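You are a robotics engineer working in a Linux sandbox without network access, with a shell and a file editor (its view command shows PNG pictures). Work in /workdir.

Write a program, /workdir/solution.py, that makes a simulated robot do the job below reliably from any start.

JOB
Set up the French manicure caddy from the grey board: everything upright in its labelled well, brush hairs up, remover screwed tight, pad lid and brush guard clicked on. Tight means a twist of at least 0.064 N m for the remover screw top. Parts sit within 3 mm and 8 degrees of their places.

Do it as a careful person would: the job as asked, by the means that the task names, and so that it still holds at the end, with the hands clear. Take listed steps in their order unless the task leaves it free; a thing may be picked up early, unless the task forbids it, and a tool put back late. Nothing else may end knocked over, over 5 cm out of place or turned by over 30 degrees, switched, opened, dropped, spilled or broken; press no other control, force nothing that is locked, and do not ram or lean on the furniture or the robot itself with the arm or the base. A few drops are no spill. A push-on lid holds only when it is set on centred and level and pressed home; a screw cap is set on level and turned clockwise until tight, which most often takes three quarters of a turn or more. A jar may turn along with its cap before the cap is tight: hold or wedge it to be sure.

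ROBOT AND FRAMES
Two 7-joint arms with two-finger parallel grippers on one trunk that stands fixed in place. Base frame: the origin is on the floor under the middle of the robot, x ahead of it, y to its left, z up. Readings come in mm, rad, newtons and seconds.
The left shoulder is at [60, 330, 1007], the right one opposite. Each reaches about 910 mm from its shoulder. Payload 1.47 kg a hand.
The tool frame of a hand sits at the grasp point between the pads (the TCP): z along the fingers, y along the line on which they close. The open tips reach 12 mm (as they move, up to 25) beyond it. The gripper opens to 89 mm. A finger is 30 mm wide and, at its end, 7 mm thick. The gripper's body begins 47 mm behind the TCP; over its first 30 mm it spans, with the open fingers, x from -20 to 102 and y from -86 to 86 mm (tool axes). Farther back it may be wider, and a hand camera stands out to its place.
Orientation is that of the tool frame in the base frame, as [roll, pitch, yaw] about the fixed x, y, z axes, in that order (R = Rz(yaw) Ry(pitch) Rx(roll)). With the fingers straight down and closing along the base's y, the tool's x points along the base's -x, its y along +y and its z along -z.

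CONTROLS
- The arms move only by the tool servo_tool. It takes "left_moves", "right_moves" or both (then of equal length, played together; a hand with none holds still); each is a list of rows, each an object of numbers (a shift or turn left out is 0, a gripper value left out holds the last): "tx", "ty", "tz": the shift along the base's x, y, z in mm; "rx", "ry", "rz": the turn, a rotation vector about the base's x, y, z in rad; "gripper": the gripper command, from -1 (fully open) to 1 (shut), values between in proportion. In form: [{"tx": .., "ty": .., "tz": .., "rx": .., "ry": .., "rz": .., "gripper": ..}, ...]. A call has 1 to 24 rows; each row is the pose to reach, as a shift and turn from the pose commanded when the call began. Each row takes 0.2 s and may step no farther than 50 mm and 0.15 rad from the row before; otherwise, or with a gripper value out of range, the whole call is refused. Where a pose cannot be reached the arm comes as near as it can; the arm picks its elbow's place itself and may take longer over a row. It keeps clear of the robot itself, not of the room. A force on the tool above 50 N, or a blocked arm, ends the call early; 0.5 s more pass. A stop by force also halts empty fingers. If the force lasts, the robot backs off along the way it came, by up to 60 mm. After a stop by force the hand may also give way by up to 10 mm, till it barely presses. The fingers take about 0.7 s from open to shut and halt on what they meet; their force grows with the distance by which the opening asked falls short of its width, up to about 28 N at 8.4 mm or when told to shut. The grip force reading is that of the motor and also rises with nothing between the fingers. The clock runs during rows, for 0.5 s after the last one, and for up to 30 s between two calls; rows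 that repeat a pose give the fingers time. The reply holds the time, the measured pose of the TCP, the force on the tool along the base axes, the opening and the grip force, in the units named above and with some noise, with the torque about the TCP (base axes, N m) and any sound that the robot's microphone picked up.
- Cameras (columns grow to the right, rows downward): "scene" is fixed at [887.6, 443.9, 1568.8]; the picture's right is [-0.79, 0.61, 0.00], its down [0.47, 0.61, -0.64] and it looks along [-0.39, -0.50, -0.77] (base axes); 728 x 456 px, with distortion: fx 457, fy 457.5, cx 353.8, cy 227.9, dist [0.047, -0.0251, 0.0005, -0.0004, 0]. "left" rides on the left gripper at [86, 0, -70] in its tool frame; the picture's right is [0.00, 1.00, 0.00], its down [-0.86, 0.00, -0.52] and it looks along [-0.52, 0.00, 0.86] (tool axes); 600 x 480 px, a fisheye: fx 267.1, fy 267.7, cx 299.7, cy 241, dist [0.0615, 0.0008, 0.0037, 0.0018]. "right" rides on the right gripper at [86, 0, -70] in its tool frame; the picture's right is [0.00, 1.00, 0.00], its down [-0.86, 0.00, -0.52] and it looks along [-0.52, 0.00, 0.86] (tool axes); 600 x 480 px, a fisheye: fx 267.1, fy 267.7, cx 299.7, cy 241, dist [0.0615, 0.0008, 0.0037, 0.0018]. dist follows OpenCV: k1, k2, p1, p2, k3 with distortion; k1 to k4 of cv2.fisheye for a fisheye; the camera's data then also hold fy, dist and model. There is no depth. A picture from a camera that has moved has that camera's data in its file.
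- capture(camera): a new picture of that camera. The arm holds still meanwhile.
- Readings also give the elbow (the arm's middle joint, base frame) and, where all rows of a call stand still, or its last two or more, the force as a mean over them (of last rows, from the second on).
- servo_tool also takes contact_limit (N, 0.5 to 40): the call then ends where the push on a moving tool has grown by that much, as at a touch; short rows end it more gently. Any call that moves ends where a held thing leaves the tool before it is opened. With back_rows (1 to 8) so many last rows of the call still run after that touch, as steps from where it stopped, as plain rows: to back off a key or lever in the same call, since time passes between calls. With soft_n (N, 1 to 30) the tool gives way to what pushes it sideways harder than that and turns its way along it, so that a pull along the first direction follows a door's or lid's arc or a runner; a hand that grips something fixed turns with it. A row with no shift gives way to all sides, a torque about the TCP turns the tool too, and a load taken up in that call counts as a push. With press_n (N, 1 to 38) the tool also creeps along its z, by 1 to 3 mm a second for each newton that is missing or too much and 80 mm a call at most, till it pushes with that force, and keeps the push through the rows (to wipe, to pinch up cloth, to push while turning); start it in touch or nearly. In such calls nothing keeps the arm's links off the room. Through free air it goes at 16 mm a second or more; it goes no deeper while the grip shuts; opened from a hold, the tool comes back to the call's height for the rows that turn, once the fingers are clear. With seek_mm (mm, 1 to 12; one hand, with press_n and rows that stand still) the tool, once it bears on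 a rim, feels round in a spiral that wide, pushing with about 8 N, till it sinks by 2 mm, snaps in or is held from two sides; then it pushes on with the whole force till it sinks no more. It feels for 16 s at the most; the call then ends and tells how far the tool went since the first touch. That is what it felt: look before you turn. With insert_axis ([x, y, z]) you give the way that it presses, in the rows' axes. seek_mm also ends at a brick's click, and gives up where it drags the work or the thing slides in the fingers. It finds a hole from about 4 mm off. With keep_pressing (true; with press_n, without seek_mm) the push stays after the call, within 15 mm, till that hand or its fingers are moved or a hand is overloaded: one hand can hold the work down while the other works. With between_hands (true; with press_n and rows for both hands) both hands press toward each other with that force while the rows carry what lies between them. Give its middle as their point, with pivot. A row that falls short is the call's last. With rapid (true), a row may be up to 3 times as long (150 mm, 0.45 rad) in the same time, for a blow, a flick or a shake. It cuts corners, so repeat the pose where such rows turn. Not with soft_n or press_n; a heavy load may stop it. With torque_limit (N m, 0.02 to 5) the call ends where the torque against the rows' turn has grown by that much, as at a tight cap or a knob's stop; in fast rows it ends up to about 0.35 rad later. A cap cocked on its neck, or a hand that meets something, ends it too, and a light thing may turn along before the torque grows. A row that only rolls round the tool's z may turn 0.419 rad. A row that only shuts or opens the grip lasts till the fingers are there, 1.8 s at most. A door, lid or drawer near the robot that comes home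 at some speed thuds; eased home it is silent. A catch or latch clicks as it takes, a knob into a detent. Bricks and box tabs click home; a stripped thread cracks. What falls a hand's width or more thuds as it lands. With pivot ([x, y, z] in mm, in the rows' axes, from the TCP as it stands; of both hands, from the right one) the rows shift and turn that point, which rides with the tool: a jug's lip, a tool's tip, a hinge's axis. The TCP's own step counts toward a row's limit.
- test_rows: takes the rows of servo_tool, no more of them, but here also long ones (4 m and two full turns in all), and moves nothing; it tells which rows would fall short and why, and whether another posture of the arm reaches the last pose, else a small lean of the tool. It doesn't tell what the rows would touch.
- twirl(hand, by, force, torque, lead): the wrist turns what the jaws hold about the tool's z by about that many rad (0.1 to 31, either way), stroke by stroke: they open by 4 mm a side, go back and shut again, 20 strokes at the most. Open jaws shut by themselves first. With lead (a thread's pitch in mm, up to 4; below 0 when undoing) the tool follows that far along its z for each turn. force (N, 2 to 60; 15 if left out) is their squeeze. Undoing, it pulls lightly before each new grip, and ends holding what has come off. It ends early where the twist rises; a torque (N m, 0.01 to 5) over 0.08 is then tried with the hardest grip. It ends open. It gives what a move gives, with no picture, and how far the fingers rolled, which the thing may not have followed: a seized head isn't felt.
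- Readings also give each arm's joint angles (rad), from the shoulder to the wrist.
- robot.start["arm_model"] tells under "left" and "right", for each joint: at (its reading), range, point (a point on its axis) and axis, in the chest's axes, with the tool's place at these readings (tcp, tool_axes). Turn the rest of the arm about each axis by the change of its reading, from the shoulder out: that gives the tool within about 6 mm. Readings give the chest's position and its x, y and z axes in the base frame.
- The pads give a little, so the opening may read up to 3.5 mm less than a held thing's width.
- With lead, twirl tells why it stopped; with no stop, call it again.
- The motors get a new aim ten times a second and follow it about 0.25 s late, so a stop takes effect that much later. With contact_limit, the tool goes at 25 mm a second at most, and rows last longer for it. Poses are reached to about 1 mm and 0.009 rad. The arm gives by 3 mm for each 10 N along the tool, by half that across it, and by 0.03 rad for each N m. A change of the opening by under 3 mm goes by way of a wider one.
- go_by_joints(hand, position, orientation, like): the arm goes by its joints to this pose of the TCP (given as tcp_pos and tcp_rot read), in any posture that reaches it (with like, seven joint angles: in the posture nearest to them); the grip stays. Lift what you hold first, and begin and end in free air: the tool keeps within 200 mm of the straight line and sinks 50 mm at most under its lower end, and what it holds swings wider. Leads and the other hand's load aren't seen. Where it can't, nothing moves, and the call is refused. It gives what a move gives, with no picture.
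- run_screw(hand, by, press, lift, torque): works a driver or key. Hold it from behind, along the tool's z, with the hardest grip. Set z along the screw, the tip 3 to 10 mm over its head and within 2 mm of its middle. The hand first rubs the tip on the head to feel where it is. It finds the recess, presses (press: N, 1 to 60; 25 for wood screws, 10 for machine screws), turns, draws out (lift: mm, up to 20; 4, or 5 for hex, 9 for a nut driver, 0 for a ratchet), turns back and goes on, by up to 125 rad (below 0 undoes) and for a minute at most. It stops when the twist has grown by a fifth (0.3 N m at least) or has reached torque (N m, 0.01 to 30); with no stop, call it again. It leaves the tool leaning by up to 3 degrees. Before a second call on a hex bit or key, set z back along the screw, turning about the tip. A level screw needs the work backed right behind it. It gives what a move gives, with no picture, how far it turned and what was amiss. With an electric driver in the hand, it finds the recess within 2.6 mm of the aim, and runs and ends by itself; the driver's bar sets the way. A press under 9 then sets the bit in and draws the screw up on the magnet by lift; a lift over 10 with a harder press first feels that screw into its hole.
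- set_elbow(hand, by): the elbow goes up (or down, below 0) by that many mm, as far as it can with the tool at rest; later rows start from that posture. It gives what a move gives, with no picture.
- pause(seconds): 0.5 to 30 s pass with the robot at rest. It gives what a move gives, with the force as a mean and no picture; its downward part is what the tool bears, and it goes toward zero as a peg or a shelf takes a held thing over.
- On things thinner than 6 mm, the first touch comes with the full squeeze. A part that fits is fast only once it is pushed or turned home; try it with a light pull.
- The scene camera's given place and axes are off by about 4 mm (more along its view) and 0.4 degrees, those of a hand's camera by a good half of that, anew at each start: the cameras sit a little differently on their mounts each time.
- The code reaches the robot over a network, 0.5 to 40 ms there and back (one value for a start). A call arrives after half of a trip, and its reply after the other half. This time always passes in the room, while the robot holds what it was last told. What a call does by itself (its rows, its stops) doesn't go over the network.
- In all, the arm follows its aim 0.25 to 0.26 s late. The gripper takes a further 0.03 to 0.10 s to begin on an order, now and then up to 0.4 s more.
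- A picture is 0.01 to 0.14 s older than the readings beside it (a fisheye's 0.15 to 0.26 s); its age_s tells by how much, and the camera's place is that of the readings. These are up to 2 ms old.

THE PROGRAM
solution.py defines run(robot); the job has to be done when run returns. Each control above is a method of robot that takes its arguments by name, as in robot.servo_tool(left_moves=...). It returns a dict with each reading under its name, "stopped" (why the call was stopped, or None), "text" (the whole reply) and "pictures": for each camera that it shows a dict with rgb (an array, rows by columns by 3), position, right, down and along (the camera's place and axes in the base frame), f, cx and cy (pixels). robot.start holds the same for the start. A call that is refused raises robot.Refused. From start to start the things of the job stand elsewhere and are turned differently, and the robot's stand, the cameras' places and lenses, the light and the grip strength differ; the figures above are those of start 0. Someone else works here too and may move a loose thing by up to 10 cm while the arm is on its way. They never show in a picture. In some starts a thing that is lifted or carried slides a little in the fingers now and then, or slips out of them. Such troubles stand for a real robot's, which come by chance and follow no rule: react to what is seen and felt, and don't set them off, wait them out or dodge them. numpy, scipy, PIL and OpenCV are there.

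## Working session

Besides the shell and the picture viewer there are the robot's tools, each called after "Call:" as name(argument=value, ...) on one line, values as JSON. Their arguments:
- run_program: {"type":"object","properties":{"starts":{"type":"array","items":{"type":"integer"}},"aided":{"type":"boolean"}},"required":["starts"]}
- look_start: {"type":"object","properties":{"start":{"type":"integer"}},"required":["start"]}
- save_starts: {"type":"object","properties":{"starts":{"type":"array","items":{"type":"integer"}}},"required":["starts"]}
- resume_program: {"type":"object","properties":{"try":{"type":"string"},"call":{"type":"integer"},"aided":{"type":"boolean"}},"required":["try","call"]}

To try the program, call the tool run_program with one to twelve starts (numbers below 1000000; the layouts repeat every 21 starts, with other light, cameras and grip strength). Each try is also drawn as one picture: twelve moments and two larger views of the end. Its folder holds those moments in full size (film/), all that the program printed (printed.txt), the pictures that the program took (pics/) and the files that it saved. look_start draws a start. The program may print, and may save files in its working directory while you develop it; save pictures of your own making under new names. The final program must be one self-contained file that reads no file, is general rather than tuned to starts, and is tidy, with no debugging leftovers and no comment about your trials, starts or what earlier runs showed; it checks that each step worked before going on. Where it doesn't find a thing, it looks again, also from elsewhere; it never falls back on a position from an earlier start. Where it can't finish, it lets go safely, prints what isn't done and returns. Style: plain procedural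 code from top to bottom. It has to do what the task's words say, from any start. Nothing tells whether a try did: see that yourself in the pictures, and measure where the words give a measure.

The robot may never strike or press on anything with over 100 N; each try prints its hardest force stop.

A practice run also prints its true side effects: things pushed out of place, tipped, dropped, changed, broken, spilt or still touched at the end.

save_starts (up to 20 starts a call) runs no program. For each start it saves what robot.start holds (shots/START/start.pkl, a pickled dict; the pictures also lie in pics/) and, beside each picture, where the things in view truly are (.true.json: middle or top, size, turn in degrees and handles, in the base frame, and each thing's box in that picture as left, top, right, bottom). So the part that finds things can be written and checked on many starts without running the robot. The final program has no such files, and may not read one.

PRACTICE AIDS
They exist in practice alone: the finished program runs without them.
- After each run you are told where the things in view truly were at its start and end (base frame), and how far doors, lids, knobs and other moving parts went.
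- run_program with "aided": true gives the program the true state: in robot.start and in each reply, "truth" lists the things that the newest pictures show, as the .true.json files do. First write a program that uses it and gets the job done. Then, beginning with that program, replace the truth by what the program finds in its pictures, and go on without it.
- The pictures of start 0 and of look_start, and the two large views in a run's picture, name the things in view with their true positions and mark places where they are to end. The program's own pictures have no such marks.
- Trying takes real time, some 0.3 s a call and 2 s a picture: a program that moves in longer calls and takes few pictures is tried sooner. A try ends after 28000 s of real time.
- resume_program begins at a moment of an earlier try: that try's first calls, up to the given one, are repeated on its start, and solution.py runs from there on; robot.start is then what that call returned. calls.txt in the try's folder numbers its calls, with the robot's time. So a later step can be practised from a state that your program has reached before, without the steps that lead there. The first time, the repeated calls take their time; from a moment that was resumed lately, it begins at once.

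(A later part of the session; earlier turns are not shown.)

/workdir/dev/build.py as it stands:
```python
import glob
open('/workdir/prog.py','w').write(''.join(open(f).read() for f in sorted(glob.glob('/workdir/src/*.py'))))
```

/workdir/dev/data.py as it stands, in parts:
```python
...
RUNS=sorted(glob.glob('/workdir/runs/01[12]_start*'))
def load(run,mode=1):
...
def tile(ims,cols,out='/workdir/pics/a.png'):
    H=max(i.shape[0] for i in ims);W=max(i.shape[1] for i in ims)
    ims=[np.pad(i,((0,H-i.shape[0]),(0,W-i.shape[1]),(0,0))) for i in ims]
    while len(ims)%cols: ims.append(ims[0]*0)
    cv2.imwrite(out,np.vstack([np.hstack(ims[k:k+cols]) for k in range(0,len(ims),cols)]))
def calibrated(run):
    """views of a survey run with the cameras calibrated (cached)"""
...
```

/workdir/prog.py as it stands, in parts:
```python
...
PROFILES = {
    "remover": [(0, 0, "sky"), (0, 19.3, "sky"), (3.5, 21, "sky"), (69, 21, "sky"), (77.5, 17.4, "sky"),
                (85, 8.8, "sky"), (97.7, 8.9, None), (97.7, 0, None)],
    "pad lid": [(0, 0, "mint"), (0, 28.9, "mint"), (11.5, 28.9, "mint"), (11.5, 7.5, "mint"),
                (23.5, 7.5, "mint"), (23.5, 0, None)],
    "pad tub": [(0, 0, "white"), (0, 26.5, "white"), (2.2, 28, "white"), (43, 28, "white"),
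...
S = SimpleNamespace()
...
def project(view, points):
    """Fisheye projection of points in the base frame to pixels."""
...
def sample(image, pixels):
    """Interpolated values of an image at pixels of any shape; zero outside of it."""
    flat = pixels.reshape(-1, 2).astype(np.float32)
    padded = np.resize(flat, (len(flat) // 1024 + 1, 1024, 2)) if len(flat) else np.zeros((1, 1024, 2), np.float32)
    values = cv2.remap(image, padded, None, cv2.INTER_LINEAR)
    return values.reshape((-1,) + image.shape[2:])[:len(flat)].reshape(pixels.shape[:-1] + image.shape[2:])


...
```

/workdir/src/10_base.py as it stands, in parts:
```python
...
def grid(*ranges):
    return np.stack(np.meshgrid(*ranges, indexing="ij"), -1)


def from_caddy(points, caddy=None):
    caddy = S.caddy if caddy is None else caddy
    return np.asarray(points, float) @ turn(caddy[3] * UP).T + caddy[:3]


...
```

```bash
cd /workdir; cat dev/lib0.py; cat solution.py; cat dev/t7.py
```

```text
import numpy as np, pickle, time, cv2
from scipy.spatial.transform import Rotation as Rot
from types import SimpleNamespace as NS
S=NS(robot=None,r={},views=[],n=0)
SH={'left':np.array([60,330,1007.]),'right':np.array([60,-330,1007.])}
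R0=np.diag([1.,-1,-1]); CAM=np.array([86,0,-70.])
KEYS=['tx','ty','tz','rx','ry','rz']
def rv(v): return Rot.from_rotvec(v).as_matrix()
def orient(yaw,lean=(0,0)):
    """lean: horizontal direction in which the fingers point, length = angle"""
    return rv([lean[1],-lean[0],0])@rv([0,0,yaw])@R0
def split(R):
    z=R[:,2]; h=np.hypot(z[0],z[1]); lean=z[:2]/max(h,1e-9)*np.arctan2(h,-z[2])
    M=rv([lean[1],-lean[0],0]).T@R
    return np.arctan2(M[1,0],M[0,0]),lean
def az(hand,p): return np.arctan2(p[1]-SH[hand][1],p[0]-SH[hand][0])
def wrap(a): return (a+np.pi)%(2*np.pi)-np.pi
def pose(hand): return np.array(S.r[hand+'_tcp_pos']),Rot.from_euler('xyz',S.r[hand+'_tcp_rot']).as_matrix()
def init(robot): S.robot=robot; S.r=dict(robot.start); S.t0=time.time()
def call(name,**k):
    r=getattr(S.robot,name)(**k); S.r.update(r); S.n+=1; return r
def show(hand,tag=''):
    r=S.r
    extra=[l for l in r['text'].split('\n') if not l.startswith(('left_','right_','chest','time_s','left joints','right joints'))]
    print(f"#{S.n} t{r['time_s']:.1f} {tag} {hand} p{r[hand+'_tcp_pos']} F{r[hand+'_force']} M{r[hand+'_moment']} w{r[hand+'_grip_width']} g{r[hand+'_finger_force']}",r['stopped'] or '',' | '.join(extra))
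def rows_to(hand,p,R,step=45,rstep=0.13):
    p0,Ra=pose(hand); y0,l0=split(Ra); y1,l1=split(R); p=np.array(p,float)
    g=az(hand,p0)+(1 if hand=='left' else -1)*S.r[hand+'_joint angles'][6]
    y0=g+wrap(y0-g); a=az(hand,p); y1=a+wrap(y1-a)
    n=int(max(np.ceil(np.linalg.norm(p-p0)/step),np.ceil((abs(y1-y0)+np.linalg.norm(l1-l0))/rstep),1))
    return [(p0+(p-p0)*t,orient(y0+(y1-y0)*t,l0+(l1-l0)*t)) for t in np.arange(1,n+1)/n]
def play(hand,path,grip=None,**k):
    base=pose(hand)
    for i in range(0,len(path),20):
        rows=[dict(zip(KEYS,map(float,np.r_[p-base[0],Rot.from_matrix(R@base[1].T).as_rotvec()]))) for p,R in path[i:i+20]]
        if grip is not None:
            for r in rows: r['gripper']=float(grip)
        r=call('servo_tool',**{hand+'_moves':rows},**k)
        base=path[min(i+19,len(path)-1)]
        if r['stopped']: break
    return r
def move(hand,p,R=None,width=None,step=45,hold=0,**k):
    R=pose(hand)[1] if R is None else R
    path=rows_to(hand,p,R,step); path+=[path[-1]]*hold
    r=play(hand,path,None if width is None else 1-2*width/89,**k)
    q,Q=pose(hand)
    show(hand,'move err%s %.3f'%(np.round(q-p,1),Rot.from_matrix(Q@R.T).magnitude()))
    return r
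def grip(hand,width):
    r=call('servo_tool',**{hand+'_moves':[{'gripper':float(np.clip(1-2*width/89,-1,1))}]}); show(hand,'grip'); return r
def snap(cam,tag=''):
    r=call('capture',camera=cam); v=dict(r['pictures'][cam]); v['cam']=cam; v['tag']=tag; v['truth']=r.get('truth')
    v['tcp']={h:pose(h) for h in SH}; v['width']={h:S.r[h+'_grip_width'] for h in SH}
    S.views.append(v); return v
def look(hand,c,yaw,tilt=0.545,tag=''):
    R=orient(yaw,tilt*np.array([np.cos(yaw),np.sin(yaw)]))
    move(hand,np.array(c)-R@CAM,R,hold=2); return snap(hand,tag)
def save(): pickle.dump(S.views,open('views.pkl','wb')); print('real',time.time()-S.t0)
def truth(name):
    for t in S.r['truth']:
        if t['name']==name: return t
    for t in S.robot.start['truth']:
        if t['name']==name: return t
def tip(w): return 55*np.sqrt(1-((35.46-(89-w)/2)/55)**2)-30
WELL={'new base coat':(43,99),'new pink polish':(43,33),'new white polish':(43,-33),'new top coat':(43,-99),'new remover':(-26,100),'dip cup':(-26,33),'filbert brush':(-26,-25),'pad tub':(-24,-93)}
def fine(hand,p,R):
    move(hand,p,R,hold=1)
    for k in range(2):
        q,Q=pose(hand)
        if np.linalg.norm(q-p)<0.3 and Rot.from_matrix(Q@R.T).magnitude()<0.004: break
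        move(hand,p,R,hold=1)
def start_truth(name): return [t for t in S.robot.start['truth'] if t['name']==name][0]
import sys; sys.path.insert(0,'/workdir/dev')
from lib0 import *
import json
AIM={}
def go(hand,p,R,rapid=True,width=None,hold=2):
    p=np.array(p,float)
    path=rows_to(hand,p,R,110 if rapid else 45,0.36 if rapid else .13); path+=[path[-1]]*hold
    b=AIM[hand]
    rows=[dict(zip(KEYS,map(float,np.r_[a-b[0],Rot.from_matrix(Q@b[1].T).as_rotvec()]))) for a,Q in path]
    if width is not None:
        for r in rows: r['gripper']=1-2*width/89
    r=call('servo_tool',**{hand+'_moves':rows},rapid=rapid)
    q,Q=pose(hand); e=np.linalg.norm(q-p); ea=Rot.from_matrix(Q@R.T).magnitude()
    AIM[hand]=(p,R) if e<5 and ea<.03 and not r['stopped'] else (q,Q)
    if e>4 or ea>.02 or r['stopped']: show(hand,'ERR %.1f %.3f'%(e,ea))
def eye(hand,c,yaw,tilt,tag):
    R=orient(yaw,tilt*np.array([np.cos(yaw),np.sin(yaw)]))
    go(hand,np.array(c)-R@CAM,R); snap(hand,tag)
def within(hand,p,r):
    p=np.array(p,float); d=p[:2]-SH[hand][:2]; n=np.linalg.norm(d)
    if n>r: p[:2]=SH[hand][:2]+d*r/n
    return p
def run(robot):
    init(robot)
    T={t['name']:t for t in robot.start['truth']}
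    for h in SH: AIM[h]=pose(h)
    SG={'left':1,'right':-1}
    for h in SH: go(h,[330,420*SG[h],1030],orient(.3*SG[h]))
    def learn():
        for t in S.views[-1]['truth']: T[t['name']]=t
    snap('scene','scene'); learn()
    for h in ('right','left'):
        eye(h,[470,200*SG[h],1150],0,.55,'overview'); learn()
    go('left',[330,420,1030],orient(.3))
    c=np.array(T['caddy block']['centre'])
    for h in ('right','left'):
        s=SG[h]; a=az(h,c)
        eye(h,[c[0]-70,c[1],1030],a*.5,.545,'cal')
        eye(h,within(h,[c[0]-150,c[1],1010],700),a,.95,'cal')
        for dy in (-1.5,1.5,0):
            go(h,within(h,[c[0],c[1],915],660),orient(a+dy)); snap(h,'cal')
        for dx,dy,tilt in [(20,150,.15),(20,290,.15),(20,430,.15),(-150,400,.545),(-150,260,.545),(-150,120,.545)]:
            eye(h,[c[0]+dx,c[1]+s*dy,1020],0,tilt,'survey'); learn()
        names=['new white polish','new pink polish','new top coat','new base coat','new remover','remover screw top','pad tub','pad tub lid','dip cup','brush guard','filbert brush']
        for n in names:
            t=T[n]; p=np.array(t['centre'])
            if (p[1]>0)!=(s>0): continue
            top=max(u['foot_top_z'][1] for m,u in T.items() if m in names and np.linalg.norm((np.array(u['centre'])-p)[:2])<75)
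            a=az(h,p); q=within(h,[p[0],p[1],max(top+50,845)],685)
            go(h,np.r_[pose(h)[0][:2],915],pose(h)[1],hold=0)
            go(h,np.r_[q[:2],915],orient(a+1.1*s),width=50,hold=0)
            go(h,q+[0,0,15],orient(a+1.1*s),rapid=False); snap(h,'B '+n)
            go(h,q,orient(a),rapid=False); snap(h,'A '+n)
        go(h,np.r_[pose(h)[0][:2],930],pose(h)[1],hold=0)
        go(h,[330,420*s,1030],orient(.3*s))
    json.dump(T,open('truth.json','w'))
    print(S.r['time_s']); save()
from data import *
import time
for run in (RUNS if len(sys.argv)<2 else [r for r in RUNS if r[-2:] in sys.argv[1:]]):
    V,T=calibrated(run); pl=true_places(run,V,T); S.gain={}; S.sure={}; S.places={}
    sv=[v for v in V if v.tag in('cal','survey')]; balance_colours(sv)
    sv=[v for v in V if v.tag=='survey']
    t=time.time(); search(list(PROFILES),sv,WORK_LOW,WORK_HIGH); o=[]
    for n in PROFILES:
        if n not in S.places: o.append('%s MISSING %.2f'%(n,S.sure[n])); continue
        p=S.places[n]; e=np.linalg.norm(p[0]+p[1]*length(n)/2-T[n]['centre']); a=np.degrees(np.arccos(min(1,p[1]@pl[n][1])))
        o.append(('%s %.2f'%(n[:7],S.sure[n]))+(' BAD(%.1f,%.0f)'%(e,a) if e>2.2 or a>4 else ''))
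    print(run[-2:],'%.0fs'%(time.time()-t),'; '.join(o),flush=True)
```

View /workdir/start0/pics/000_scene.png

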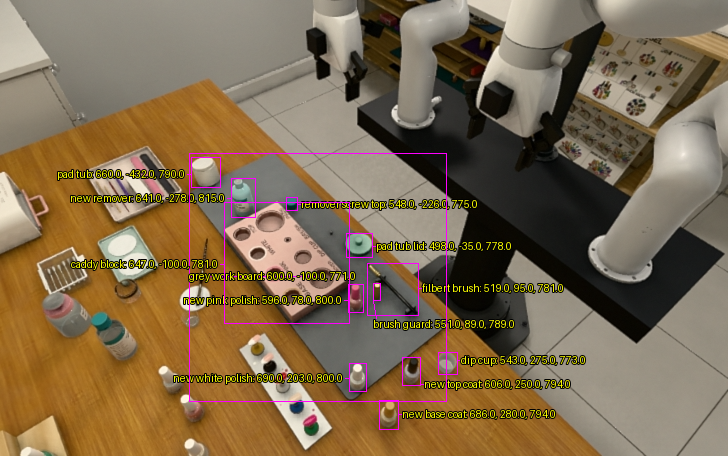

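```bash
cd /workdir; ls runs/009_start3 runs/008_start3; cat runs/009_start3/printed.txt | cut -c1-230 | head -90; head -c 1500 truth_all.txt; cat tt.py
```

```text
runs/008_start3:
calls.txt
film
film.png
pics
printed.txt
solution.py
views.pkl

runs/009_start3:
calls.txt
film
film.png
pics
printed.txt
solution.py
views.pkl
#1 t668.0 unload right p[520.8, 50.4, 887.3] F[0.6, 0.7, 3.1] M[-0.03, -0.13, 0.01] w25.8 g27.7  
#2 t668.9 grip right p[520.8, 50.6, 886.1] F[0.4, 0.0, 0.5] M[0.03, 0.02, -0.01] w37.5 g0.0  
#5 t678.7 move err[-0.4  0.   0.8] 0.008 right p[520.4, 50.6, 891.9] F[-1.0, 0.7, -0.3] M[0.01, 0.04, 0.01] w37.5 g0.0  
#6 t679.6 grip right p[520.5, 50.5, 891.9] F[0.6, 0.8, 0.2] M[-0.01, -0.04, 0.03] w25.7 g28.4  
#7 t681.0 turn 2.50 right p[521.7, 51.2, 891.7] F[-2.0, -1.9, 12.4] M[-0.06, 0.23, 0.0] w25.7 g27.9  
#8 t682.3 turn 2.20 right p[521.9, 51.3, 891.6] F[-3.8, -3.5, 12.5] M[-0.13, 0.18, 0.04] w25.7 g28.1  
#9 t683.6 turn 1.90 right p[521.6, 50.9, 891.4] F[-2.8, -1.2, 13.0] M[-0.09, 0.17, 0.06] w25.7 g28.4  
#10 t685.0 turn 1.60 right p[522.2, 51.3, 891.3] F[-2.3, -2.8, 13.0] M[-0.1, 0.14, 0.02] w25.7 g27.6  
#11 t686.3 turn 1.30 right p[522.1, 51.1, 890.8] F[-1.4, -1.2, 11.8] M[-0.03, 0.11, -0.01] w25.7 g28.0  
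#12 t687.6 turn 1.00 right p[522.1, 51.2, 890.7] F[-1.4, -1.5, 11.5] M[-0.05, 0.04, -0.03] w25.7 g27.8  
#13 t689.0 turn 0.70 right p[522.3, 51.1, 890.5] F[-1.7, -1.1, 11.4] M[-0.1, 0.05, 0.01] w25.7 g27.4  
#14 t690.3 turn 0.40 right p[522.2, 51.1, 890.3] F[-1.6, -2.9, 11.1] M[-0.12, -0.01, 0.06] w25.7 g27.9  
#15 t691.6 turn 0.10 right p[522.3, 51.3, 890.2] F[-2.4, -2.3, 13.0] M[-0.11, 0.07, 0.0] w25.7 g28.0  
#16 t693.0 turn -0.20 right p[522.4, 51.1, 890.1] F[-0.2, -1.5, 12.1] M[-0.1, 0.0, -0.01] w25.7 g27.7  
#17 t694.3 turn -0.50 right p[522.1, 51.1, 889.9] F[-2.0, -1.5, 12.7] M[-0.13, 0.08, 0.01] w25.7 g27.9  
#18 t695.6 turn -0.80 right p[522.0, 51.3, 889.7] F[0.2, -2.1, 12.1] M[-0.03, 0.07, 0.0] w25.7 g28.1  
#19 t696.9 turn -1.10 right p[522.1, 50.7, 889.7] F[-1.4, -1.0, 11.2] M[-0.15, 0.05, 0.03] w25.7 g27.9  
#20 t698.7 turn -1.40 right p[522.1, 51.0, 889.5] F[-2.1, -1.3, 12.4] M[-0.02, 0.13, 0.04] w25.7 g28.2  
#21 t700.4 turn -1.70 right p[522.3, 51.1, 889.5] F[-2.8, -1.9, 11.8] M[-0.11, 0.1, 0.05] w25.7 g27.7  
#22 t702.5 turn -2.00 right p[522.1, 51.0, 889.5] F[-2.7, -0.1, 12.1] M[-0.03, 0.1, 0.0] w25.7 g27.4  
#23 t703.8 turn -2.21 right p[522.1, 51.2, 889.7] F[-0.4, -0.4, 1.1] M[-0.01, -0.02, -0.01] w25.7 g28.1 stopped in row 2 (right hand): the torque grew by the amount asked; the commanded pose is now the measured one stopped in row 
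    Mz [-0.02, -0.01, -0.02, -0.01, 0.02] -0.008 [-0.64, -0.4, 0.38]
    cap [522.0, 52.0, 873.0] -138.0 0 bottle 25.0 rel 197.0 []
#30 t710.3 turn -2.29 right p[523.5, 52.9, 889.6] F[-3.8, -4.1, 15.3] M[-0.1, 0.18, 0.09] w25.7 g28.0  
    Mz [0.06, 0.1, 0.04, 0.06] 0.065 [-3.05, -2.98, 16.34]
    cap [524.0, 53.0, 873.0] -142.0 2 bottle 21.0 rel 197.0 []
#36 t715.7 turn -2.36 right p[524.0, 52.8, 889.6] F[-3.9, -2.9, 17.0] M[-0.1, 0.18, 0.11] w25.7 g28.0  
    Mz [0.07, 0.03, 0.01, 0.05] 0.04 [-3.02, -2.48, 15.26]
    cap [525.0, 53.0, 873.0] -147.0 2 bottle 16.0 rel 197.0 []
#42 t721.2 turn -2.45 right p[524.1, 52.8, 889.8] F[-2.3, -3.3, 15.7] M[-0.09, 0.07, 0.09] w25.7 g28.2  
    Mz [0.04, 0.05, 0.02, 0.02] 0.032 [-2.35, -2.5, 15.68]
    cap [524.0, 53.0, 873.0] -152.0 2 bottle 11.0 rel 197.0 []
#48 t726.6 turn -2.52 right p[524.1, 53.1, 889.7] F[-3.6, -3.2, 17.6] M[-0.09, 0.09, 0.18] w25.7 g28.0  
    Mz [0.06, 0.07, 0.07, 0.0] 0.05 [-2.96, -2.54, 16.25]
    cap [525.0, 53.0, 873.0] -156.0 2 bottle 7.0 rel 197.0 []
#54 t732.1 turn -2.61 right p[524.3, 53.0, 889.8] F[-2.8, -3.2, 15.4] M[-0.09, 0.04, 0.13] w25.7 g27.8  
    Mz [0.07, 0.03, 0.08, 0.04] 0.055 [-2.45, -2.64, 16.79]
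    cap [525.0, 53.0, 873.0] -161.0 2 bottle 2.0 rel 197.0 []
#60 t737.5 turn -2.69 right p[524.1, 52.7, 889.7] F[-1.6, -1.9, 14.8] M[0.0, 0.0, 0.1] w25.7 g27.7  
    Mz [0.03, 0.06, 0.0, 0.04] 0.032 [-1.77, -1.21, 14.75]
    cap [524.0, 53.0, 873.0] -165.0 2 bottle -2.0 rel 197.0 []
#66 t743.0 turn -2.77 right p[524.2, 52.5, 889.6] F[-3.1, -0.6, 16.0] M[-0.05, -0.02, 0.11] w25.7 g27.8  
    Mz [-0.02, 0.05, 0.02, 0.0] 0.012 [-2.18, -1.82, 16.05]
    cap [525.0, 53.0, 873.0] -170.0 2 bottle -7.0 rel 197.0 []
#72 t748.4 turn -2.85 right p[524.4, 52.5, 889.6] F[-2.9, -1.6, 15.3] M[-0.02, 0.01, 0.13] w25.7 g27.9  
    Mz [0.07, 0.0, 0.01, 0.0] 0.02 [-2.44, -1.29, 15.45]
    cap [525.0, 53.0, 873.0] -175.0 2 bottle -12.0 rel 197.0 []
#78 t753.7 unload right p[522.6, 51.4, 889.4] F[1.2, 1.2, 2.5] M[0.21, -0.16, 0.03] w25.3 g27.7  
#79 t754.8 grip right p[522.1, 50.8, 887.8] F[-0.5, -0.3, -0.3] M[-0.01, 0.0, -0.02] w39.1 g0.0  
#82 t766.2 move err[-0.3  0.8  0.8] 0.004 right p[521.8, 51.6, 1020.8] F[0.1, 0.4, 0.8] M[-0.03, 0.03, -0.03] w39.1 g0.0  
    cap [521.0, 51.0, 873.0] -175.0 0 bottle -12.0 rel 197.0 []
#85 t772.7 move err[ 0.6 -0.6 -0.2] 0.005 right p[400.6, -0.6, 1029.8] F[-0.3, 0.8, 0.4] M[-0.05, 0.02, -0.01] w39.1 g0.0  
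#86 t776.0 move err[ 0.4  0.8 -0.5] 0.003 right p[330.4, -419.2, 999.5] F[-0.6, -0.3, 0.7] M[-0.02, -0.02, -0.02] w88.9 g0.2  
#87 t777.6 move err[0.3 0.8 0.4] 0.006 left p[469.3, 250.8, 980.4] F[0.2, 0.3, 0.5] M[-0.01, -0.04, -0.01] w29.9 g0.1  
#88 t779.7 move err[-1.3  0.2 -1.2] 0.009 left p[467.7, 250.2, 843.8] F[0.1, 0.5, 0.1] M[0.04, 0.01, 0.03] w29.9 g0.1  
#89 t780.7 move err[-0.4 -0.7  0.5] 0.009 left p[468.6, 249.3, 815.5] F[-1.0, 0.4, 0.8] M[0.0, 0.01, 0.01] w29.9 g0.0  
#90 t781.6 move err[ 0.4  0.5 -0.6] 0.004 left p[469.4, 250.5, 814.4] F[-0.4, 0.3, -0.2] M[0.04, 0.02, 0.0] w29.9 g0.0  
#91 t782.5 move err[0.6 0.6 0.7] 0.006 left p[469.6, 250.6, 815.7] F[0.0, 0.4, 0.5] M[0.01, 0.01, 0.0] w29.9 g0.2  
#92 t783.7 grip left p[468.9, 249.7, 815.7] F[-0.5, -0.5, -0.4] M[-0.03, 0.0, 0.02] w11.5 g28.2  
#93 t785.8 move err[1.5 1.2 1.3] 0.001 left p[470.5, 251.2, 991.3] F[-0.1, -0.2, 0.0] M[0.01, -0.01, 0.02] w11.5 g28.1  
#94 t788.8 move err[-0.4 -1.1 -1.8] 0.001 left p[521.3, -76.1, 987.2] F[-0.2, -0.6, 0.2] M[-0.01, -0.01, -0.02] w11.5 g28.1  
#95 t790.5 move err[-0.1  0.5  0.8] 0.001 left p[521.6, -74.5, 980.8] F[-0.1, -0.1, 1.0] M[0.01, 0.02, 0.0] w11.5 g27.9  
#96 t791.4 move err[ 0.2 -0.9 -0.4] 0.001 left p[521.9, -75.9, 979.6] F[-0.1, -0.8, 0.5] M[-0.02, -0.01, -0.01] w11.5 g27.8  
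#97 t792.3 move err[-0.3  0.5 -0.5] 0.002 left p[521.4, -74.5, 979.5] F[0.2, 0.4, -0.1] M[0.0, -0.02, 0.02] w11.5 g27.8  
#100 t799.2 move err[-0.7 -0.2  0.5] 0.006 right p[520.2, -230.8, 898.9] F[0.2, 0.4, -0.5] M[-0.02, 0.0, -0.02] w88.9 g0.1  
#101 t800.5 move err[-0.1 -0.4  0.1] 0.003 right p[520.8, -171.0, 848.5] F[1.3, -0.8, -0.2] M[-0.02, 0.0, 0.02] w88.9 g0.0  
{'name': 'filbert brush', 'centre': [522.0, -74.0, 848.0], 'size': [10.0, 10.0, 153.0], 'yaw': -4.0, 'tilt': 0, 'foot_top_z': [772.0, 925.0]}
#103 t804.4 move err[ 0.4 -0.9 15.7] 0.001 left p[522.1, -75.9, 939.7] F[0.6, -0.1, 0.2] M[0.0, 0.0, 0.04] w11.5 g28.6 stopped in row 16 (left hand): the force on the tool changed by as much as was asked; the commanded pose now li
depth 34.299999999999955
#105 t805.9 press left p[521.6, -75.5, 939.4] F[-0.2, 0.1, 4.1] M[0.0, -0.02, 0.01] w11.5 g27.7  
#106 t807.5 press left p[521.6, -75.1, 939.4] F[0.4, -0.2, 6.1] M[0.03, -0.02, 0.02] w11.5 g28.2  
#107 t809.0 press left p[521.9, -76.7, 939.2] F[0.1, -0.7, 8.3] M[-0.01, -0.01, 0.03] w11.5 g27.8  
#108 t810.5 press left p[522.5, -76.5, 937.8] F[1.0, 0.6, 11.2] M[0.07, -0.01, 0.0] w11.5 g28.0  heard: snap
#111 t812.4 grip left p[522.2, -76.0, 938.1] F[-0.4, -0.5, 0.6] M[-0.01, -0.02, 0.04] w27.7 g0.1  
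#112 t813.5 move err[-1.1  1.2 -8.3] 0.011 left p[521.1, -74.8, 989.8] F[0.0, 0.2, 0.1] M[-0.03, -0.02, -0.01] w27.7 g0.0  
{'name': 'filbert brush', 'centre': [521.0, -74.0, 848.0], 'size': [10.0, 10.0, 153.0], 'yaw': -5.0, 'tilt': 0, 'foot_top_z': [772.0, 925.0]} {'name': 'brush guard', 'centre': [521.0, -73.0, 912.0], 'size': [12.0, 12.0, 46.0], 'ya
real 358.991229057312
{'time_s': 0.0}
{'name': 'new white polish', 'centre': [690.0, 203.0, 800.0], 'size': [29.0, 29.0, 69.0], 'yaw': -123.0, 'tilt': 0, 'foot_top_z': [766.0, 835.0], 'box': [349, 363, 366, 391]}
{'name': 'new top coat', 'centre': [606.0, 250.0, 794.0], 'size': [29.0, 29.0, 69.0], 'yaw': -9.0, 'tilt': 0, 'foot_top_z': [760.0, 829.0], 'box': [402, 357, 420, 385]}
{'name': 'new base coat', 'centre': [686.0, 280.0, 794.0], 'size': [29.0, 29.0, 69.0], 'yaw': -71.0, 'tilt': 0, 'foot_top_z': [760.0, 829.0], 'box': [379, 400, 398, 429]}
{'name': 'new pink polish', 'centre': [596.0, 78.0, 800.0], 'size': [29.0, 29.0, 69.0], 'yaw': -43.0, 'tilt': 0, 'foot_top_z': [766.0, 835.0], 'box': [348, 284, 363, 312]}
{'name': 'new remover', 'centre': [641.0, -278.0, 815.0], 'size': [42.0, 42.0, 98.0], 'yaw': 103.0, 'tilt': 0, 'foot_top_z': [766.0, 864.0], 'box': [231, 178, 255, 217]}
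{'name': 'dip cup', 'centre': [543.0, 275.0, 773.0], 'size': [32.0, 30.0, 25.0], 'yaw': 31.0, 'tilt': 0, 'foot_top_z': [760.0, 785.0], 'box': [438, 352, 457, 374]}
{'name': 'pad tub', 'centre': [660.0, -432.0, 790.0], 'size': [56.0, 56.0, 52.0], 'yaw': -23.0, 'tilt': 10, 'foot_top_z': [758.0, 822.0], 'box': [191, 157, 220, 187]}
{'name': 'filbert brush', 'centre': [519.0, 95.0, 781.0], 'size': [10.0, 10.0, 153.0], 'yaw': 2.0, 'tilt': 90, 'foot_top_z': [775.0, 788.0], 'box': [367, 263, 418, 315]}
{'name': 'remover screw top', 'centre': [548.0, -226.0, 775.0], 'size': [26.0, 26.0, 18.0], 'yaw': -17.0, 'tilt': 0, 'foot_topimport json,pickle,sys
def truth(s):
    T={}
    for c in ['scene','left','right']:
        d=json.load(open(f'shots/{s}/pics/000_{c}.true.json'))
        for t in d['things']: T[t['name']]=t
    return T
if __name__=='__main__':
  names=['caddy block','new white polish','new pink polish','new top coat','new base coat','new remover','remover screw top','pad tub','pad tub lid','dip cup','brush guard']
  other=set()
  for s in range(int(sys.argv[1]),int(sys.argv[2])):
    T=truth(s)
    b=T.get('filbert brush')
    c=T['caddy block']['centre'] if 'caddy block' in T else None
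    print('---',s,c,b and b['centre'])
    o=[]
    for n in names[1:]:
        t=T.get(n)
        if t is None: o.append(n+' ?'); continue
        p=t.get('centre',t.get('top'))
        o.append(f"{n.replace('new ','')[:13]} {int(p[0])},{int(p[1])},{int(p[2])}"+(f" T{t['tilt']} y{t['yaw']}" if t.get('tilt',0)>1 else ''))
    print('    '+'; '.join(o))
    for n in T:
        if n not in names+['filbert brush','grey work board']:
            if n not in other: print('      other',T[n])
            other.add(n)
```

```bash
cd /workdir; python3 tt.py 0 21 | cut -c1-330 | grep -v other; python3 tt.py 3 4 | grep other | cut -c1-170
```

```text
--- 0 [647.0, -100.0, 781.0] [519.0, 95.0, 781.0]
    white polish 690,203,800; pink polish 596,78,800; top coat 606,250,794; base coat 686,280,794; remover 641,-278,815; remover screw 548,-226,775; pad tub 660,-432,790 T10 y-23.0; pad tub lid 498,-35,778; dip cup 543,275,773; brush guard 551,89,789
--- 1 [547.0, 100.0, 781.0] [420.0, 295.0, 781.0]
    white polish 463,343,800; pink polish 526,462,794; top coat 381,162,800; base coat 521,282,800; remover 505,-121,815; remover screw 382,91,775; pad tub 388,-94,792; pad tub lid 548,-298,772; dip cup 467,416,779; brush guard 493,-65,789
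--- 2 [547.0, 50.0, 781.0] [419.0, 245.0, 781.0]
    white polish 512,313,800; pink polish 546,435,794; top coat 517,432,774 T90 y4.0; base coat 404,111,800; remover 541,-132,815; remover screw 514,-303,769; pad tub 427,-301,786; pad tub lid 407,41,779; dip cup 594,232,779; brush guard 584,318,789
--- 3 [547.0, -50.0, 781.0] [420.0, 145.0, 781.0]
    white polish 451,339,794; pink polish 540,136,800; top coat 401,-6,800; base coat 365,-149,794; remover 395,-296,815; remover screw 421,-171,775; pad tub 551,-249,792; pad tub lid 582,-337,778; dip cup 387,-76,779; brush guard 388,95,789
--- 4 [697.0, 100.0, 781.0] [569.0, 295.0, 781.0]
    white polish 640,297,800; pink polish 546,127,800; top coat 712,337,800; base coat 661,450,794; remover 668,-108,815; remover screw 720,-208,775; pad tub 593,-169,792; pad tub lid 651,-287,772; dip cup 519,277,776 T17 y-142.0; brush guard 649,-197,789
--- 5 None [570.0, 245.0, 781.0]
    white polish 655,428,774 T90 y178.0; pink polish 614,270,800; top coat 733,303,800; base coat 536,254,800; remover 589,-190,815; remover screw 523,122,773 T20 y-171.0; pad tub 554,-314,786; pad tub lid 573,-105,778; dip cup 522,14,777 T23 y-26.0; brush guard 607,188,789
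--- 6 [597.0, 0.0, 781.0] [470.0, 195.0, 781.0]
    white polish 571,401,794; pink polish 546,375,774 T90 y3.0; top coat 600,217,800; base coat 547,223,800; remover 440,-122,815; remover screw 626,-180,775; pad tub 629,-277,792; pad tub lid 613,-395,772; dip cup 423,144,777 T27 y-11.0; brush guard 502,168,789
--- 7 [647.0, 100.0, 781.0] [519.0, 295.0, 781.0]
    white polish 648,306,800; pink polish 565,467,774 T90 y38.0; top coat 592,505,794; base coat 503,146,800; remover 673,-121,815; remover screw 501,-22,775; pad tub 631,-205,792; pad tub lid 513,-163,778; dip cup 466,258,773; brush guard 690,-192,789
--- 8 [497.0, 100.0, 781.0] [370.0, 295.0, 781.0]
    white polish 331,295,800; pink polish 547,379,800; top coat 389,417,800; base coat 532,467,794; remover 542,-301,781 T90 y2.0; remover screw 318,229,772 T15 y96.0; pad tub 410,-241,789 T8 y-4.0; pad tub lid 366,-156,778; dip cup 382,-85,779; brush guard 423,285,789
--- 9 [547.0, 50.0, 781.0] [419.0, 245.0, 781.0]
    white polish 590,424,774 T90 y139.0; pink polish 554,446,794; top coat 441,119,800; base coat 576,323,800; remover 411,-63,815; remover screw 462,-132,775; pad tub 556,-144,792; pad tub lid 416,-253,778; dip cup 367,212,776 T16 y92.0; brush guard 510,231,789
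--- 10 [497.0, 100.0, 781.0] [369.0, 295.0, 781.0]
    white polish 379,451,794; pink polish 515,493,794; top coat 434,346,800; base coat 535,316,800; remover 487,-93,815; remover screw 342,22,775; pad tub 339,-61,792; pad tub lid 468,-290,772; dip cup 332,71,779; brush guard 400,178,789
--- 11 [647.0, -100.0, 781.0] [519.0, 95.0, 781.0]
    white polish 515,-23,800; pink polish 580,144,800; top coat 558,213,800; base coat 654,269,794; remover 642,-344,815; remover screw 510,-127,775; pad tub 650,-428,791 T12 y124.0; pad tub lid 503,-389,778; dip cup 605,-284,779; brush guard 457,-136,783
--- 12 [647.0, 0.0, 781.0] [519.0, 195.0, 781.0]
    white polish 662,250,800; pink polish 581,242,800; top coat 674,317,800; base coat 587,365,794; remover 611,-387,809; remover screw 627,187,775; pad tub 571,-305,792; pad tub lid 520,67,778; dip cup 473,-14,777 T24 y-150.0; brush guard 459,118,783
--- 13 [597.0, 50.0, 781.0] [470.0, 245.0, 781.0]
    white polish 631,431,775 T90 y-1.0; pink polish 517,444,794; top coat 548,273,800; base coat 443,-16,800; remover 439,-164,815; remover screw 439,104,775; pad tub 586,-249,792; pad tub lid 457,-235,778; dip cup 424,271,777 T26 y-89.0; brush guard 577,-106,789
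--- 14 None [519.0, 145.0, 781.0]
    white polish 696,225,800; pink polish 640,318,794; top coat 540,309,794; base coat 566,210,800; remover 514,-347,815; remover screw 490,-28,775; pad tub 634,-258,792; pad tub lid 540,-240,778; dip cup 472,-191,776 T21 y-33.0; brush guard 542,-13,789
--- 15 [597.0, 50.0, 781.0] [470.0, 245.0, 781.0]
    white polish 629,409,794; pink polish 632,293,800; top coat 572,251,800; base coat 569,411,794; remover 608,-226,815; remover screw 493,-50,775; pad tub 599,-354,786; pad tub lid 466,-132,778; dip cup 452,140,779; brush guard 542,-134,789
--- 16 [547.0, 50.0, 781.0] [420.0, 245.0, 781.0]
    white polish 449,433,794; pink polish 467,303,800; top coat 480,232,800; base coat 545,434,774 T90 y173.0; remover 459,-157,815; remover screw 398,-70,775; pad tub 558,-329,786; pad tub lid 412,-334,772; dip cup 366,221,773; brush guard 359,-133,783
--- 17 None [520.0, 245.0, 781.0]
    white polish 671,270,800; pink polish 524,93,800; top coat 532,-66,800; base coat 533,434,794; remover 687,-215,815; remover screw 498,38,775; pad tub 602,-316,786; pad tub lid 540,-140,778; dip cup 466,-98,773; brush guard 529,-337,783
--- 18 [547.0, -100.0, 781.0] [419.0, 95.0, 781.0]
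    white polish 571,86,800; pink polish 365,63,794; top coat 462,279,774 T90 y-1.0; base coat 509,127,800; remover 439,-381,815; remover screw 388,-95,775; pad tub 422,-495,786; pad tub lid 418,-304,778; dip cup 519,278,773; brush guard 414,-206,789
--- 19 [497.0, 0.0, 781.0] [370.0, 195.0, 781.0]
    white polish 384,312,800; pink polish 456,368,794; top coat 458,287,800; base coat 516,257,800; remover 520,-179,815; remover screw 351,-248,775; pad tub 517,-341,789 T8 y-176.0; pad tub lid 361,-134,778; dip cup 320,200,776 T19 y-171.0; brush guard 308,102,783
--- 20 [597.0, 100.0, 781.0] [469.0, 295.0, 781.0]
    white polish 418,475,775 T90 y-8.0; pink polish 606,319,800; top coat 642,414,800; base coat 522,306,800; remover 633,-169,815; remover screw 591,-272,769; pad tub 469,-228,791 T12 y-138.0; pad tub lid 524,-87,778; dip cup 470,77,779; brush guard 461,-117,789
      other {'name': 'practice nail with the black peg', 'centre': [695.0, 131.0, 784.0], 'size': [25.0, 25.0, 40.0], 'yaw': -85.0, 'tilt': 0, 'foot_top_z': [764.0, 804.0
      other {'name': 'practice nail with the gold peg', 'centre': [695.0, 87.0, 784.0], 'size': [25.0, 25.0, 40.0], 'yaw': -85.0, 'tilt': 0, 'foot_top_z': [764.0, 804.0],
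      other {'name': 'practice nail with the white peg', 'centre': [695.0, 175.0, 784.0], 'size': [25.0, 25.0, 40.0], 'yaw': -90.0, 'tilt': 0, 'foot_top_z': [764.0, 804.0
```

```bash
cd /workdir; cat runs/007_start3/solution.py | head -90; python3 -c "
import pickle
d=pickle.load(open('shots/0/start.pkl','rb')); print(d['arm_model'])"
```

```text
import sys; sys.path.insert(0,'/workdir/dev')
from lib0 import *
HOME={'left':([330,420,1000],orient(0.3)),'right':([330,-420,1000],orient(-0.3))}
def pick(hand,p,R,w):
    move(hand,[p[0],p[1],950],R,width=min(89,w+18)); move(hand,p+[0,0,30],R)
    fine(hand,p,R); grip(hand,0); move(hand,[p[0],p[1],960],R)
def run(robot):
    init(robot)
    hand='right'
    p=np.array([421,-171,766+5+25.]); pick(hand,p,orient(0),26)
    q=np.array([521,49.5,878+30.]); R=orient(az(hand,q)+2.2)
    move(hand,q+[0,0,50],R); fine(hand,q+[0,0,8],R); snap(hand,'cap over')
    move(hand,q-[0,0,25],R,step=3,contact_limit=5); snap(hand,'cap on')
    for k in range(16):
        call('servo_tool',right_moves=[{'rz':-0.15},{'rz':-0.3},{'rz':-0.3},{'rz':-0.3}],press_n=10,torque_limit=0.15); show(hand,'turn %.2f'%split(pose(hand)[1])[0])
        if S.r['stopped']: break
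    print(S.r['text'])
    snap(hand,'cap turned')
    grip(hand,40); move(hand,[*pose(hand)[0][:2],980]); 
    p=np.array([582,-338,766+15+25.]); move(hand,[p[0],p[1],980],orient(0)); pick(hand,p,orient(0),16)
    q=np.array([523,-143,832+40.]); R=orient(0)
    move(hand,q+[0,0,50],R); fine(hand,q+[0,0,8],R); snap(hand,'lid over')
    move(hand,q-[0,0,25],R,step=3,contact_limit=4); snap(hand,'lid on')
    for k in range(12):
        call('servo_tool',right_moves=[{'tz':-1.5}]*3); show(hand,'push')
        if S.r['right_force'][2]>33 or 'click' in S.r['text']: break
    print(S.r['text'])
    grip(hand,34); move(hand,[*pose(hand)[0][:2],960]); snap(hand,'lid done'); move(hand,*HOME[hand],width=89)
    # guard out of the way is not needed: brush
    hand='left'; a=0.5
    R=orient(-np.pi/2,(0,a)); g=np.array([420,221.5-75,781.]); off=np.array([0,0,20.])
    look(hand,[420,145,950],0,tag='brush')
    move(hand,[420,160,950],R,width=22); 
    move(hand,g-R@off+[0,30,60],R,hold=2); snap(hand,'brush side')
    pickle.dump(S.views,open('views.pkl','wb'))
    move(hand,[420,160,950],R)
    gp=np.array([388,95,766+26+25.]); pick(hand,gp,orient(0),12); 
    move(hand,[470,250,900],orient(0)); move(hand,[470,250,822],orient(0)); move(hand,[470,250,812],orient(0),step=3,contact_limit=4); grip(hand,26); move(hand,[470,250,950])
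    pick(hand,g-R@off,R,8); snap(hand,'brush held')
    w=np.array([521,-75,796.]); yaw=az(hand,w)+0.5; R2=orient(yaw,(np.pi/2-a)*np.array([np.cos(yaw),np.sin(yaw)]))
    q=w+[0,0,75]-R2@off
    move(hand,[420,100,990],R2); move(hand,q+[0,0,110],R2); fine(hand,q+[0,0,10],R2); snap(hand,'brush over')
    Rv=orient(1.0,1.0*np.array([np.cos(1.),np.sin(1.)])); 
    look('right',[520,-230,960],1.57,tilt=1.2,tag='brush watch')
    move(hand,q-[0,0,35],R2,step=3,contact_limit=3); print('depth',q[2]-pose(hand)[0][2])
    snap('right','brush in')
    if q[2]-pose(hand)[0][2]<5:
        call('servo_tool',left_moves=[{}]*3,press_n=6,seek_mm=3,insert_axis=[0,0,-1]); show(hand,'seek'); print('depth',q[2]-pose(hand)[0][2])
    grip(hand,30); move(hand,pose(hand)[0]-R2[:,2]*60+[0,0,0]); snap('right','brush free'); snap(hand,'brush free')
    move('right',*HOME['right']); move(hand,[380,100,980],orient(0))
    print(truth('filbert brush'),truth('remover screw top'),truth('pad tub lid'),truth('brush guard'))
    save()
{'left': {'at': [1.06692, -0.44925, -0.39497, 2.05582, -0.16825, 1.50535, -2.42304], 'range': [[-3.05433, 3.05433], [-2.02458, 2.05949], [-3.05433, 3.05433], [-0.05236, 3.15905], [-3.05433, 3.05433], [-1.65806, 3.10669], [-3.05433, 3.05433]], 'point': [[60.0, 330.0, 0.0], [60.0, 330.0, 0.0], [-1.4, 441.4, 263.9], [37.3, 412.9, 285.0], [306.8, 194.4, 338.9], [306.8, 194.4, 338.9], [364.0, 144.3, 241.9]], 'axis': [[0.0, 0.0, -1.0], [0.8757, 0.4828, 0.0], [0.2097, -0.3803, -0.9008], [0.641, 0.7492, -0.1671], [-0.751, 0.6571, 0.0653], [0.6585, 0.7526, 0.0], [0.0, 0.0001, 1.0]], 'slides': [False, False, False, False, False, False, False], 'tcp': [364.1, 144.3, 92.1], 'tool_axes': [[-1.0, 0.0002, 0.0], [0.0002, 1.0, -0.0001], [0.0, -0.0001, -1.0]]}, 'right': {'at': [1.36345, -0.63094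, -0.80477, 2.18637, -0.44419, 1.4378, -2.41274], 'range': [[-3.05433, 3.05433], [-2.02458, 2.05949], [-3.05433, 3.05433], [-0.05236, 3.15905], [-3.05433, 3.05433], [-1.65806, 3.10669], [-3.05433, 3.05433]], 'point': [[60.0, -330.0, 0.0], [60.0, -330.0, 0.0], [24.4, -499.1, 236.6], [67.5, -478.2, 258.1], [350.0, -270.9, 282.1], [350.0, -270.9, 282.1], [406.8, -220.4, 185.2]], 'axis': [[0.0, 0.0, 1.0], [-0.9786, 0.2059, 0.0], [-0.1214, -0.5772, 0.8075], [-0.5587, 0.7122, 0.4251], [0.74, 0.6595, -0.1323], [-0.6654, 0.7465, -0.0009], [0.0009, -0.0005, -1.0]], 'slides': [False, False, False, False, False, False, False], 'tcp': [406.9, -220.5, 35.4], 'tool_axes': [[-1.0, 0.0009, -0.0009], [0.0009, 1.0, -0.0005], [0.0009, -0.0005, -1.0]]}}
```

```bash
cd /workdir; cat > dev/t8.py <<'EOF'
from data import *
run=RUNS[0]; V,T=calibrated(run)
print([ (k,t['centre'],t['size']) for k,t in T.items() if k not in PROFILES], S.caddy)
ims=[]
for c in [(-128,251.5,-22),(-128,166.5,-22),(-122,0,-22)]:
    p=from_caddy(np.array(c,float))
    vs=[v for v in V if sample(v.free,project(v,p[None]))[0]>.99]
    vs=sorted(vs,key=lambda v:np.linalg.norm(v.eye-p))[:5]
    for v in vs:
        u=project(v,p); h=267*32/np.linalg.norm(v.eye-p); k=110/h
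        M=np.array([[k,0,110-k*u[0]],[0,k,110-k*u[1]]])
        im=cv2.warpAffine(np.uint8(255*(np.clip(v.image[...,::-1],0,255)/255)**.7),M,(220,220),flags=cv2.INTER_CUBIC)
        for q in (project(v,p+grid([-10,10],[-5,5],[-8,8]).reshape(-1,3))-u)*k+110: cv2.circle(im,(int(q[0]),int(q[1])),1,(0,255,0),-1)
        ims.append(im)
tile(ims,5)
EOF
OMP_NUM_THREADS=1 python3 dev/t8.py | cut -c1-2500
```

```text
Traceback (most recent call last):
  File "/workdir/dev/t8.py", line 3, in <module>
    print([ (k,t['centre'],t['size']) for k,t in T.items() if k not in PROFILES], S.caddy)
                           ~^^^^^^^^
KeyError: 'size'
```

View /workdir/pics/a.png

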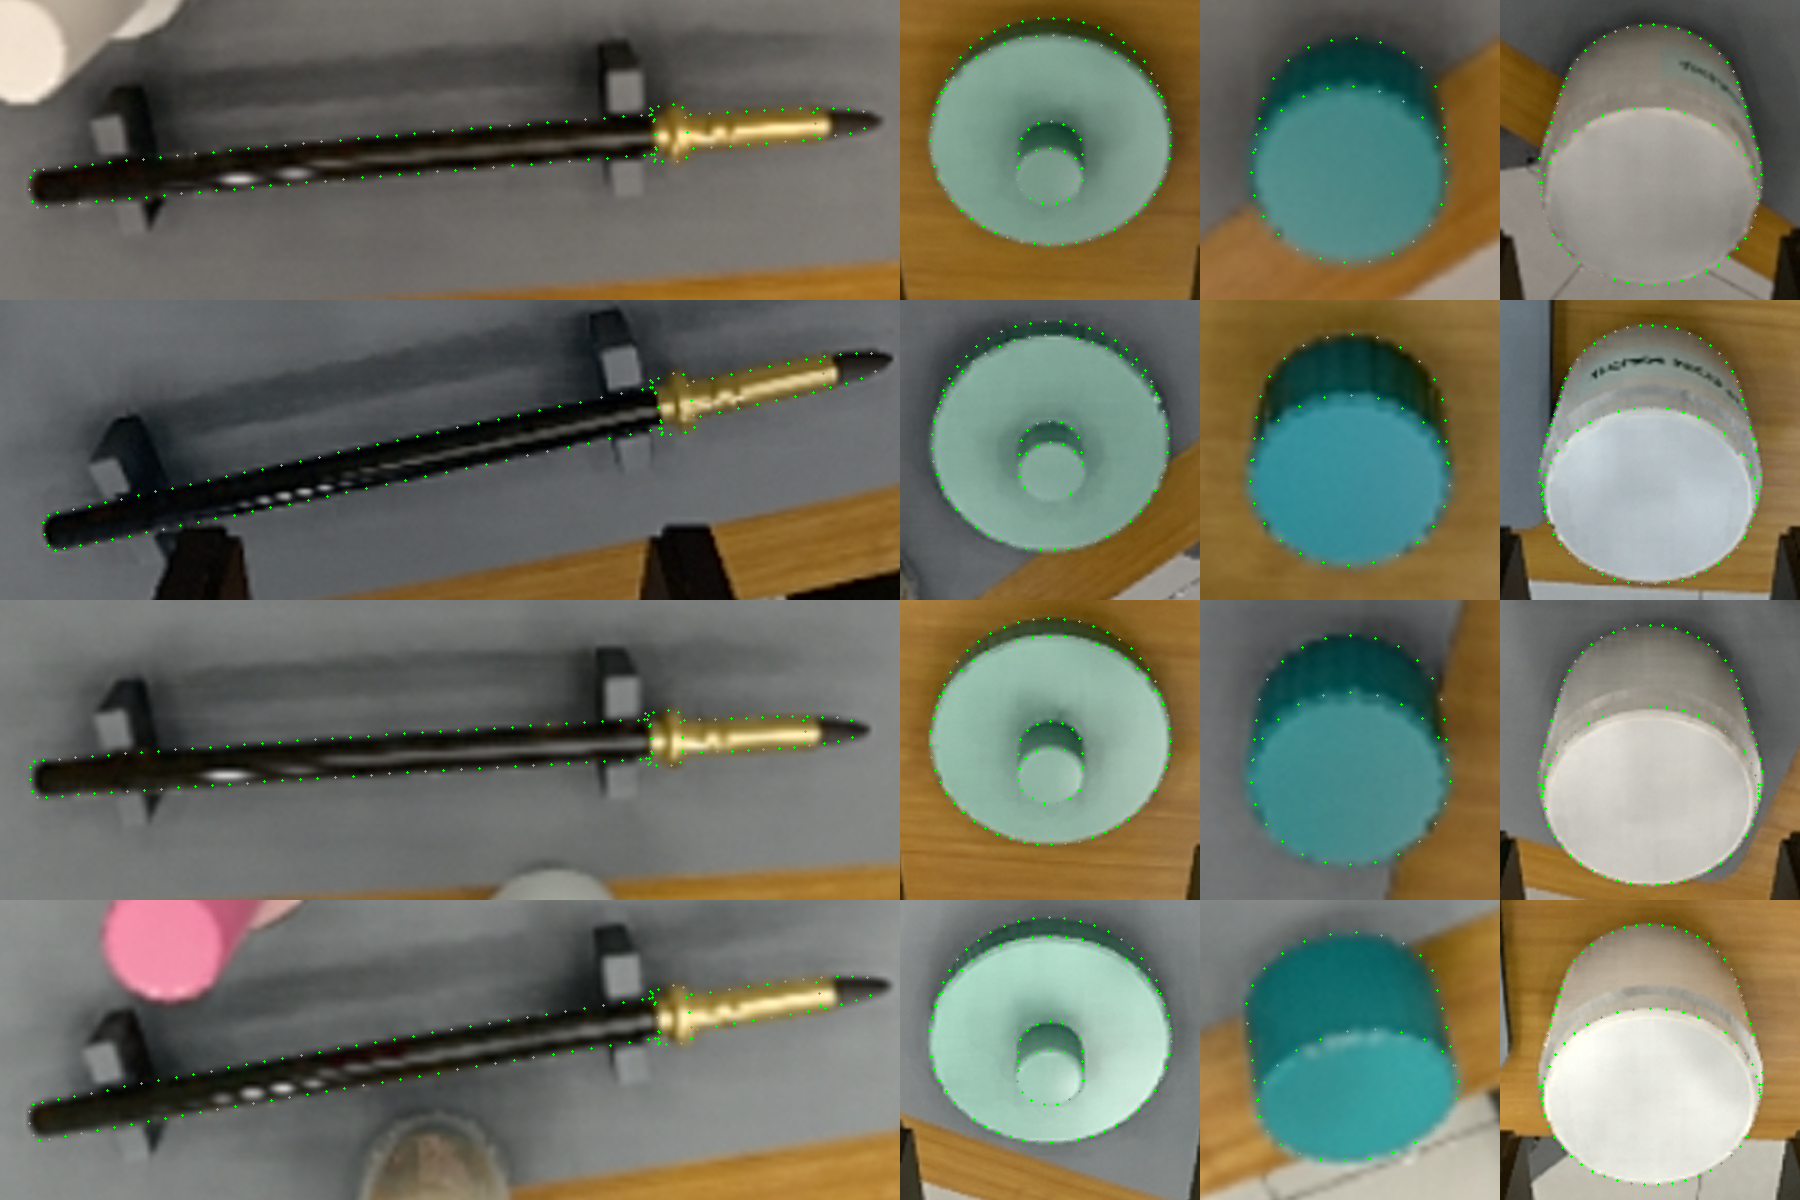

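```bash
cd /workdir; sed -i "s/t\['size'\]/t.get('size')/" dev/t8.py; OMP_NUM_THREADS=1 python3 dev/t8.py | cut -c1-2500
```

```text
[('electric nail file switch', [775.0, 465.0, 785.0], None), ('grey work board', [600.0, -100.0, 771.0], [640.0, 240.0, 22.0]), ('caddy block', [647.0, -100.0, 781.0], [270.0, 136.0, 30.0]), ('electric nail file', [775.0, 434.0, 771.0], [122.0, 22.0, 22.0]), ('clean-up brush', [792.0, -194.0, 764.0], [166.0, 8.0, 7.0]), ('cotton pad', [838.0, -139.0, 761.0], None), ('clean-up brush bristles', [839.0, -120.0, 766.0], None), ('emery board', [777.0, -533.0, 766.0], [174.0, 19.0, 4.0]), ('buffer block', [808.0, -485.0, 776.0], [92.0, 25.0, 25.0]), ('tool tray', [810.0, -530.0, 767.0], [210.0, 160.0, 14.0]), ('right table drawer', [643.0, -530.0, 660.0], None), ('practice nail with the gold peg', [795.0, 37.0, 784.0], [25.0, 25.0, 40.0]), ('practice nail with the black peg', [795.0, 81.0, 784.0], [25.0, 25.0, 40.0]), ('practice nail with the white peg', [795.0, 125.0, 784.0], [25.0, 25.0, 40.0]), ('practice nail with the green peg', [795.0, 213.0, 784.0], [25.0, 25.0, 40.0]), ('practice nail with the blue peg', [795.0, 169.0, 784.0], [25.0, 25.0, 40.0]), ('steel nail plate', [795.0, 125.0, 762.0], [220.0, 55.0, 4.0]), ('sanding bit', [775.0, 355.0, 771.0], None), ('left table drawer', [643.0, 330.0, 660.0], None)] [ 646.86 -100.18  796.3    -0.  ]
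```

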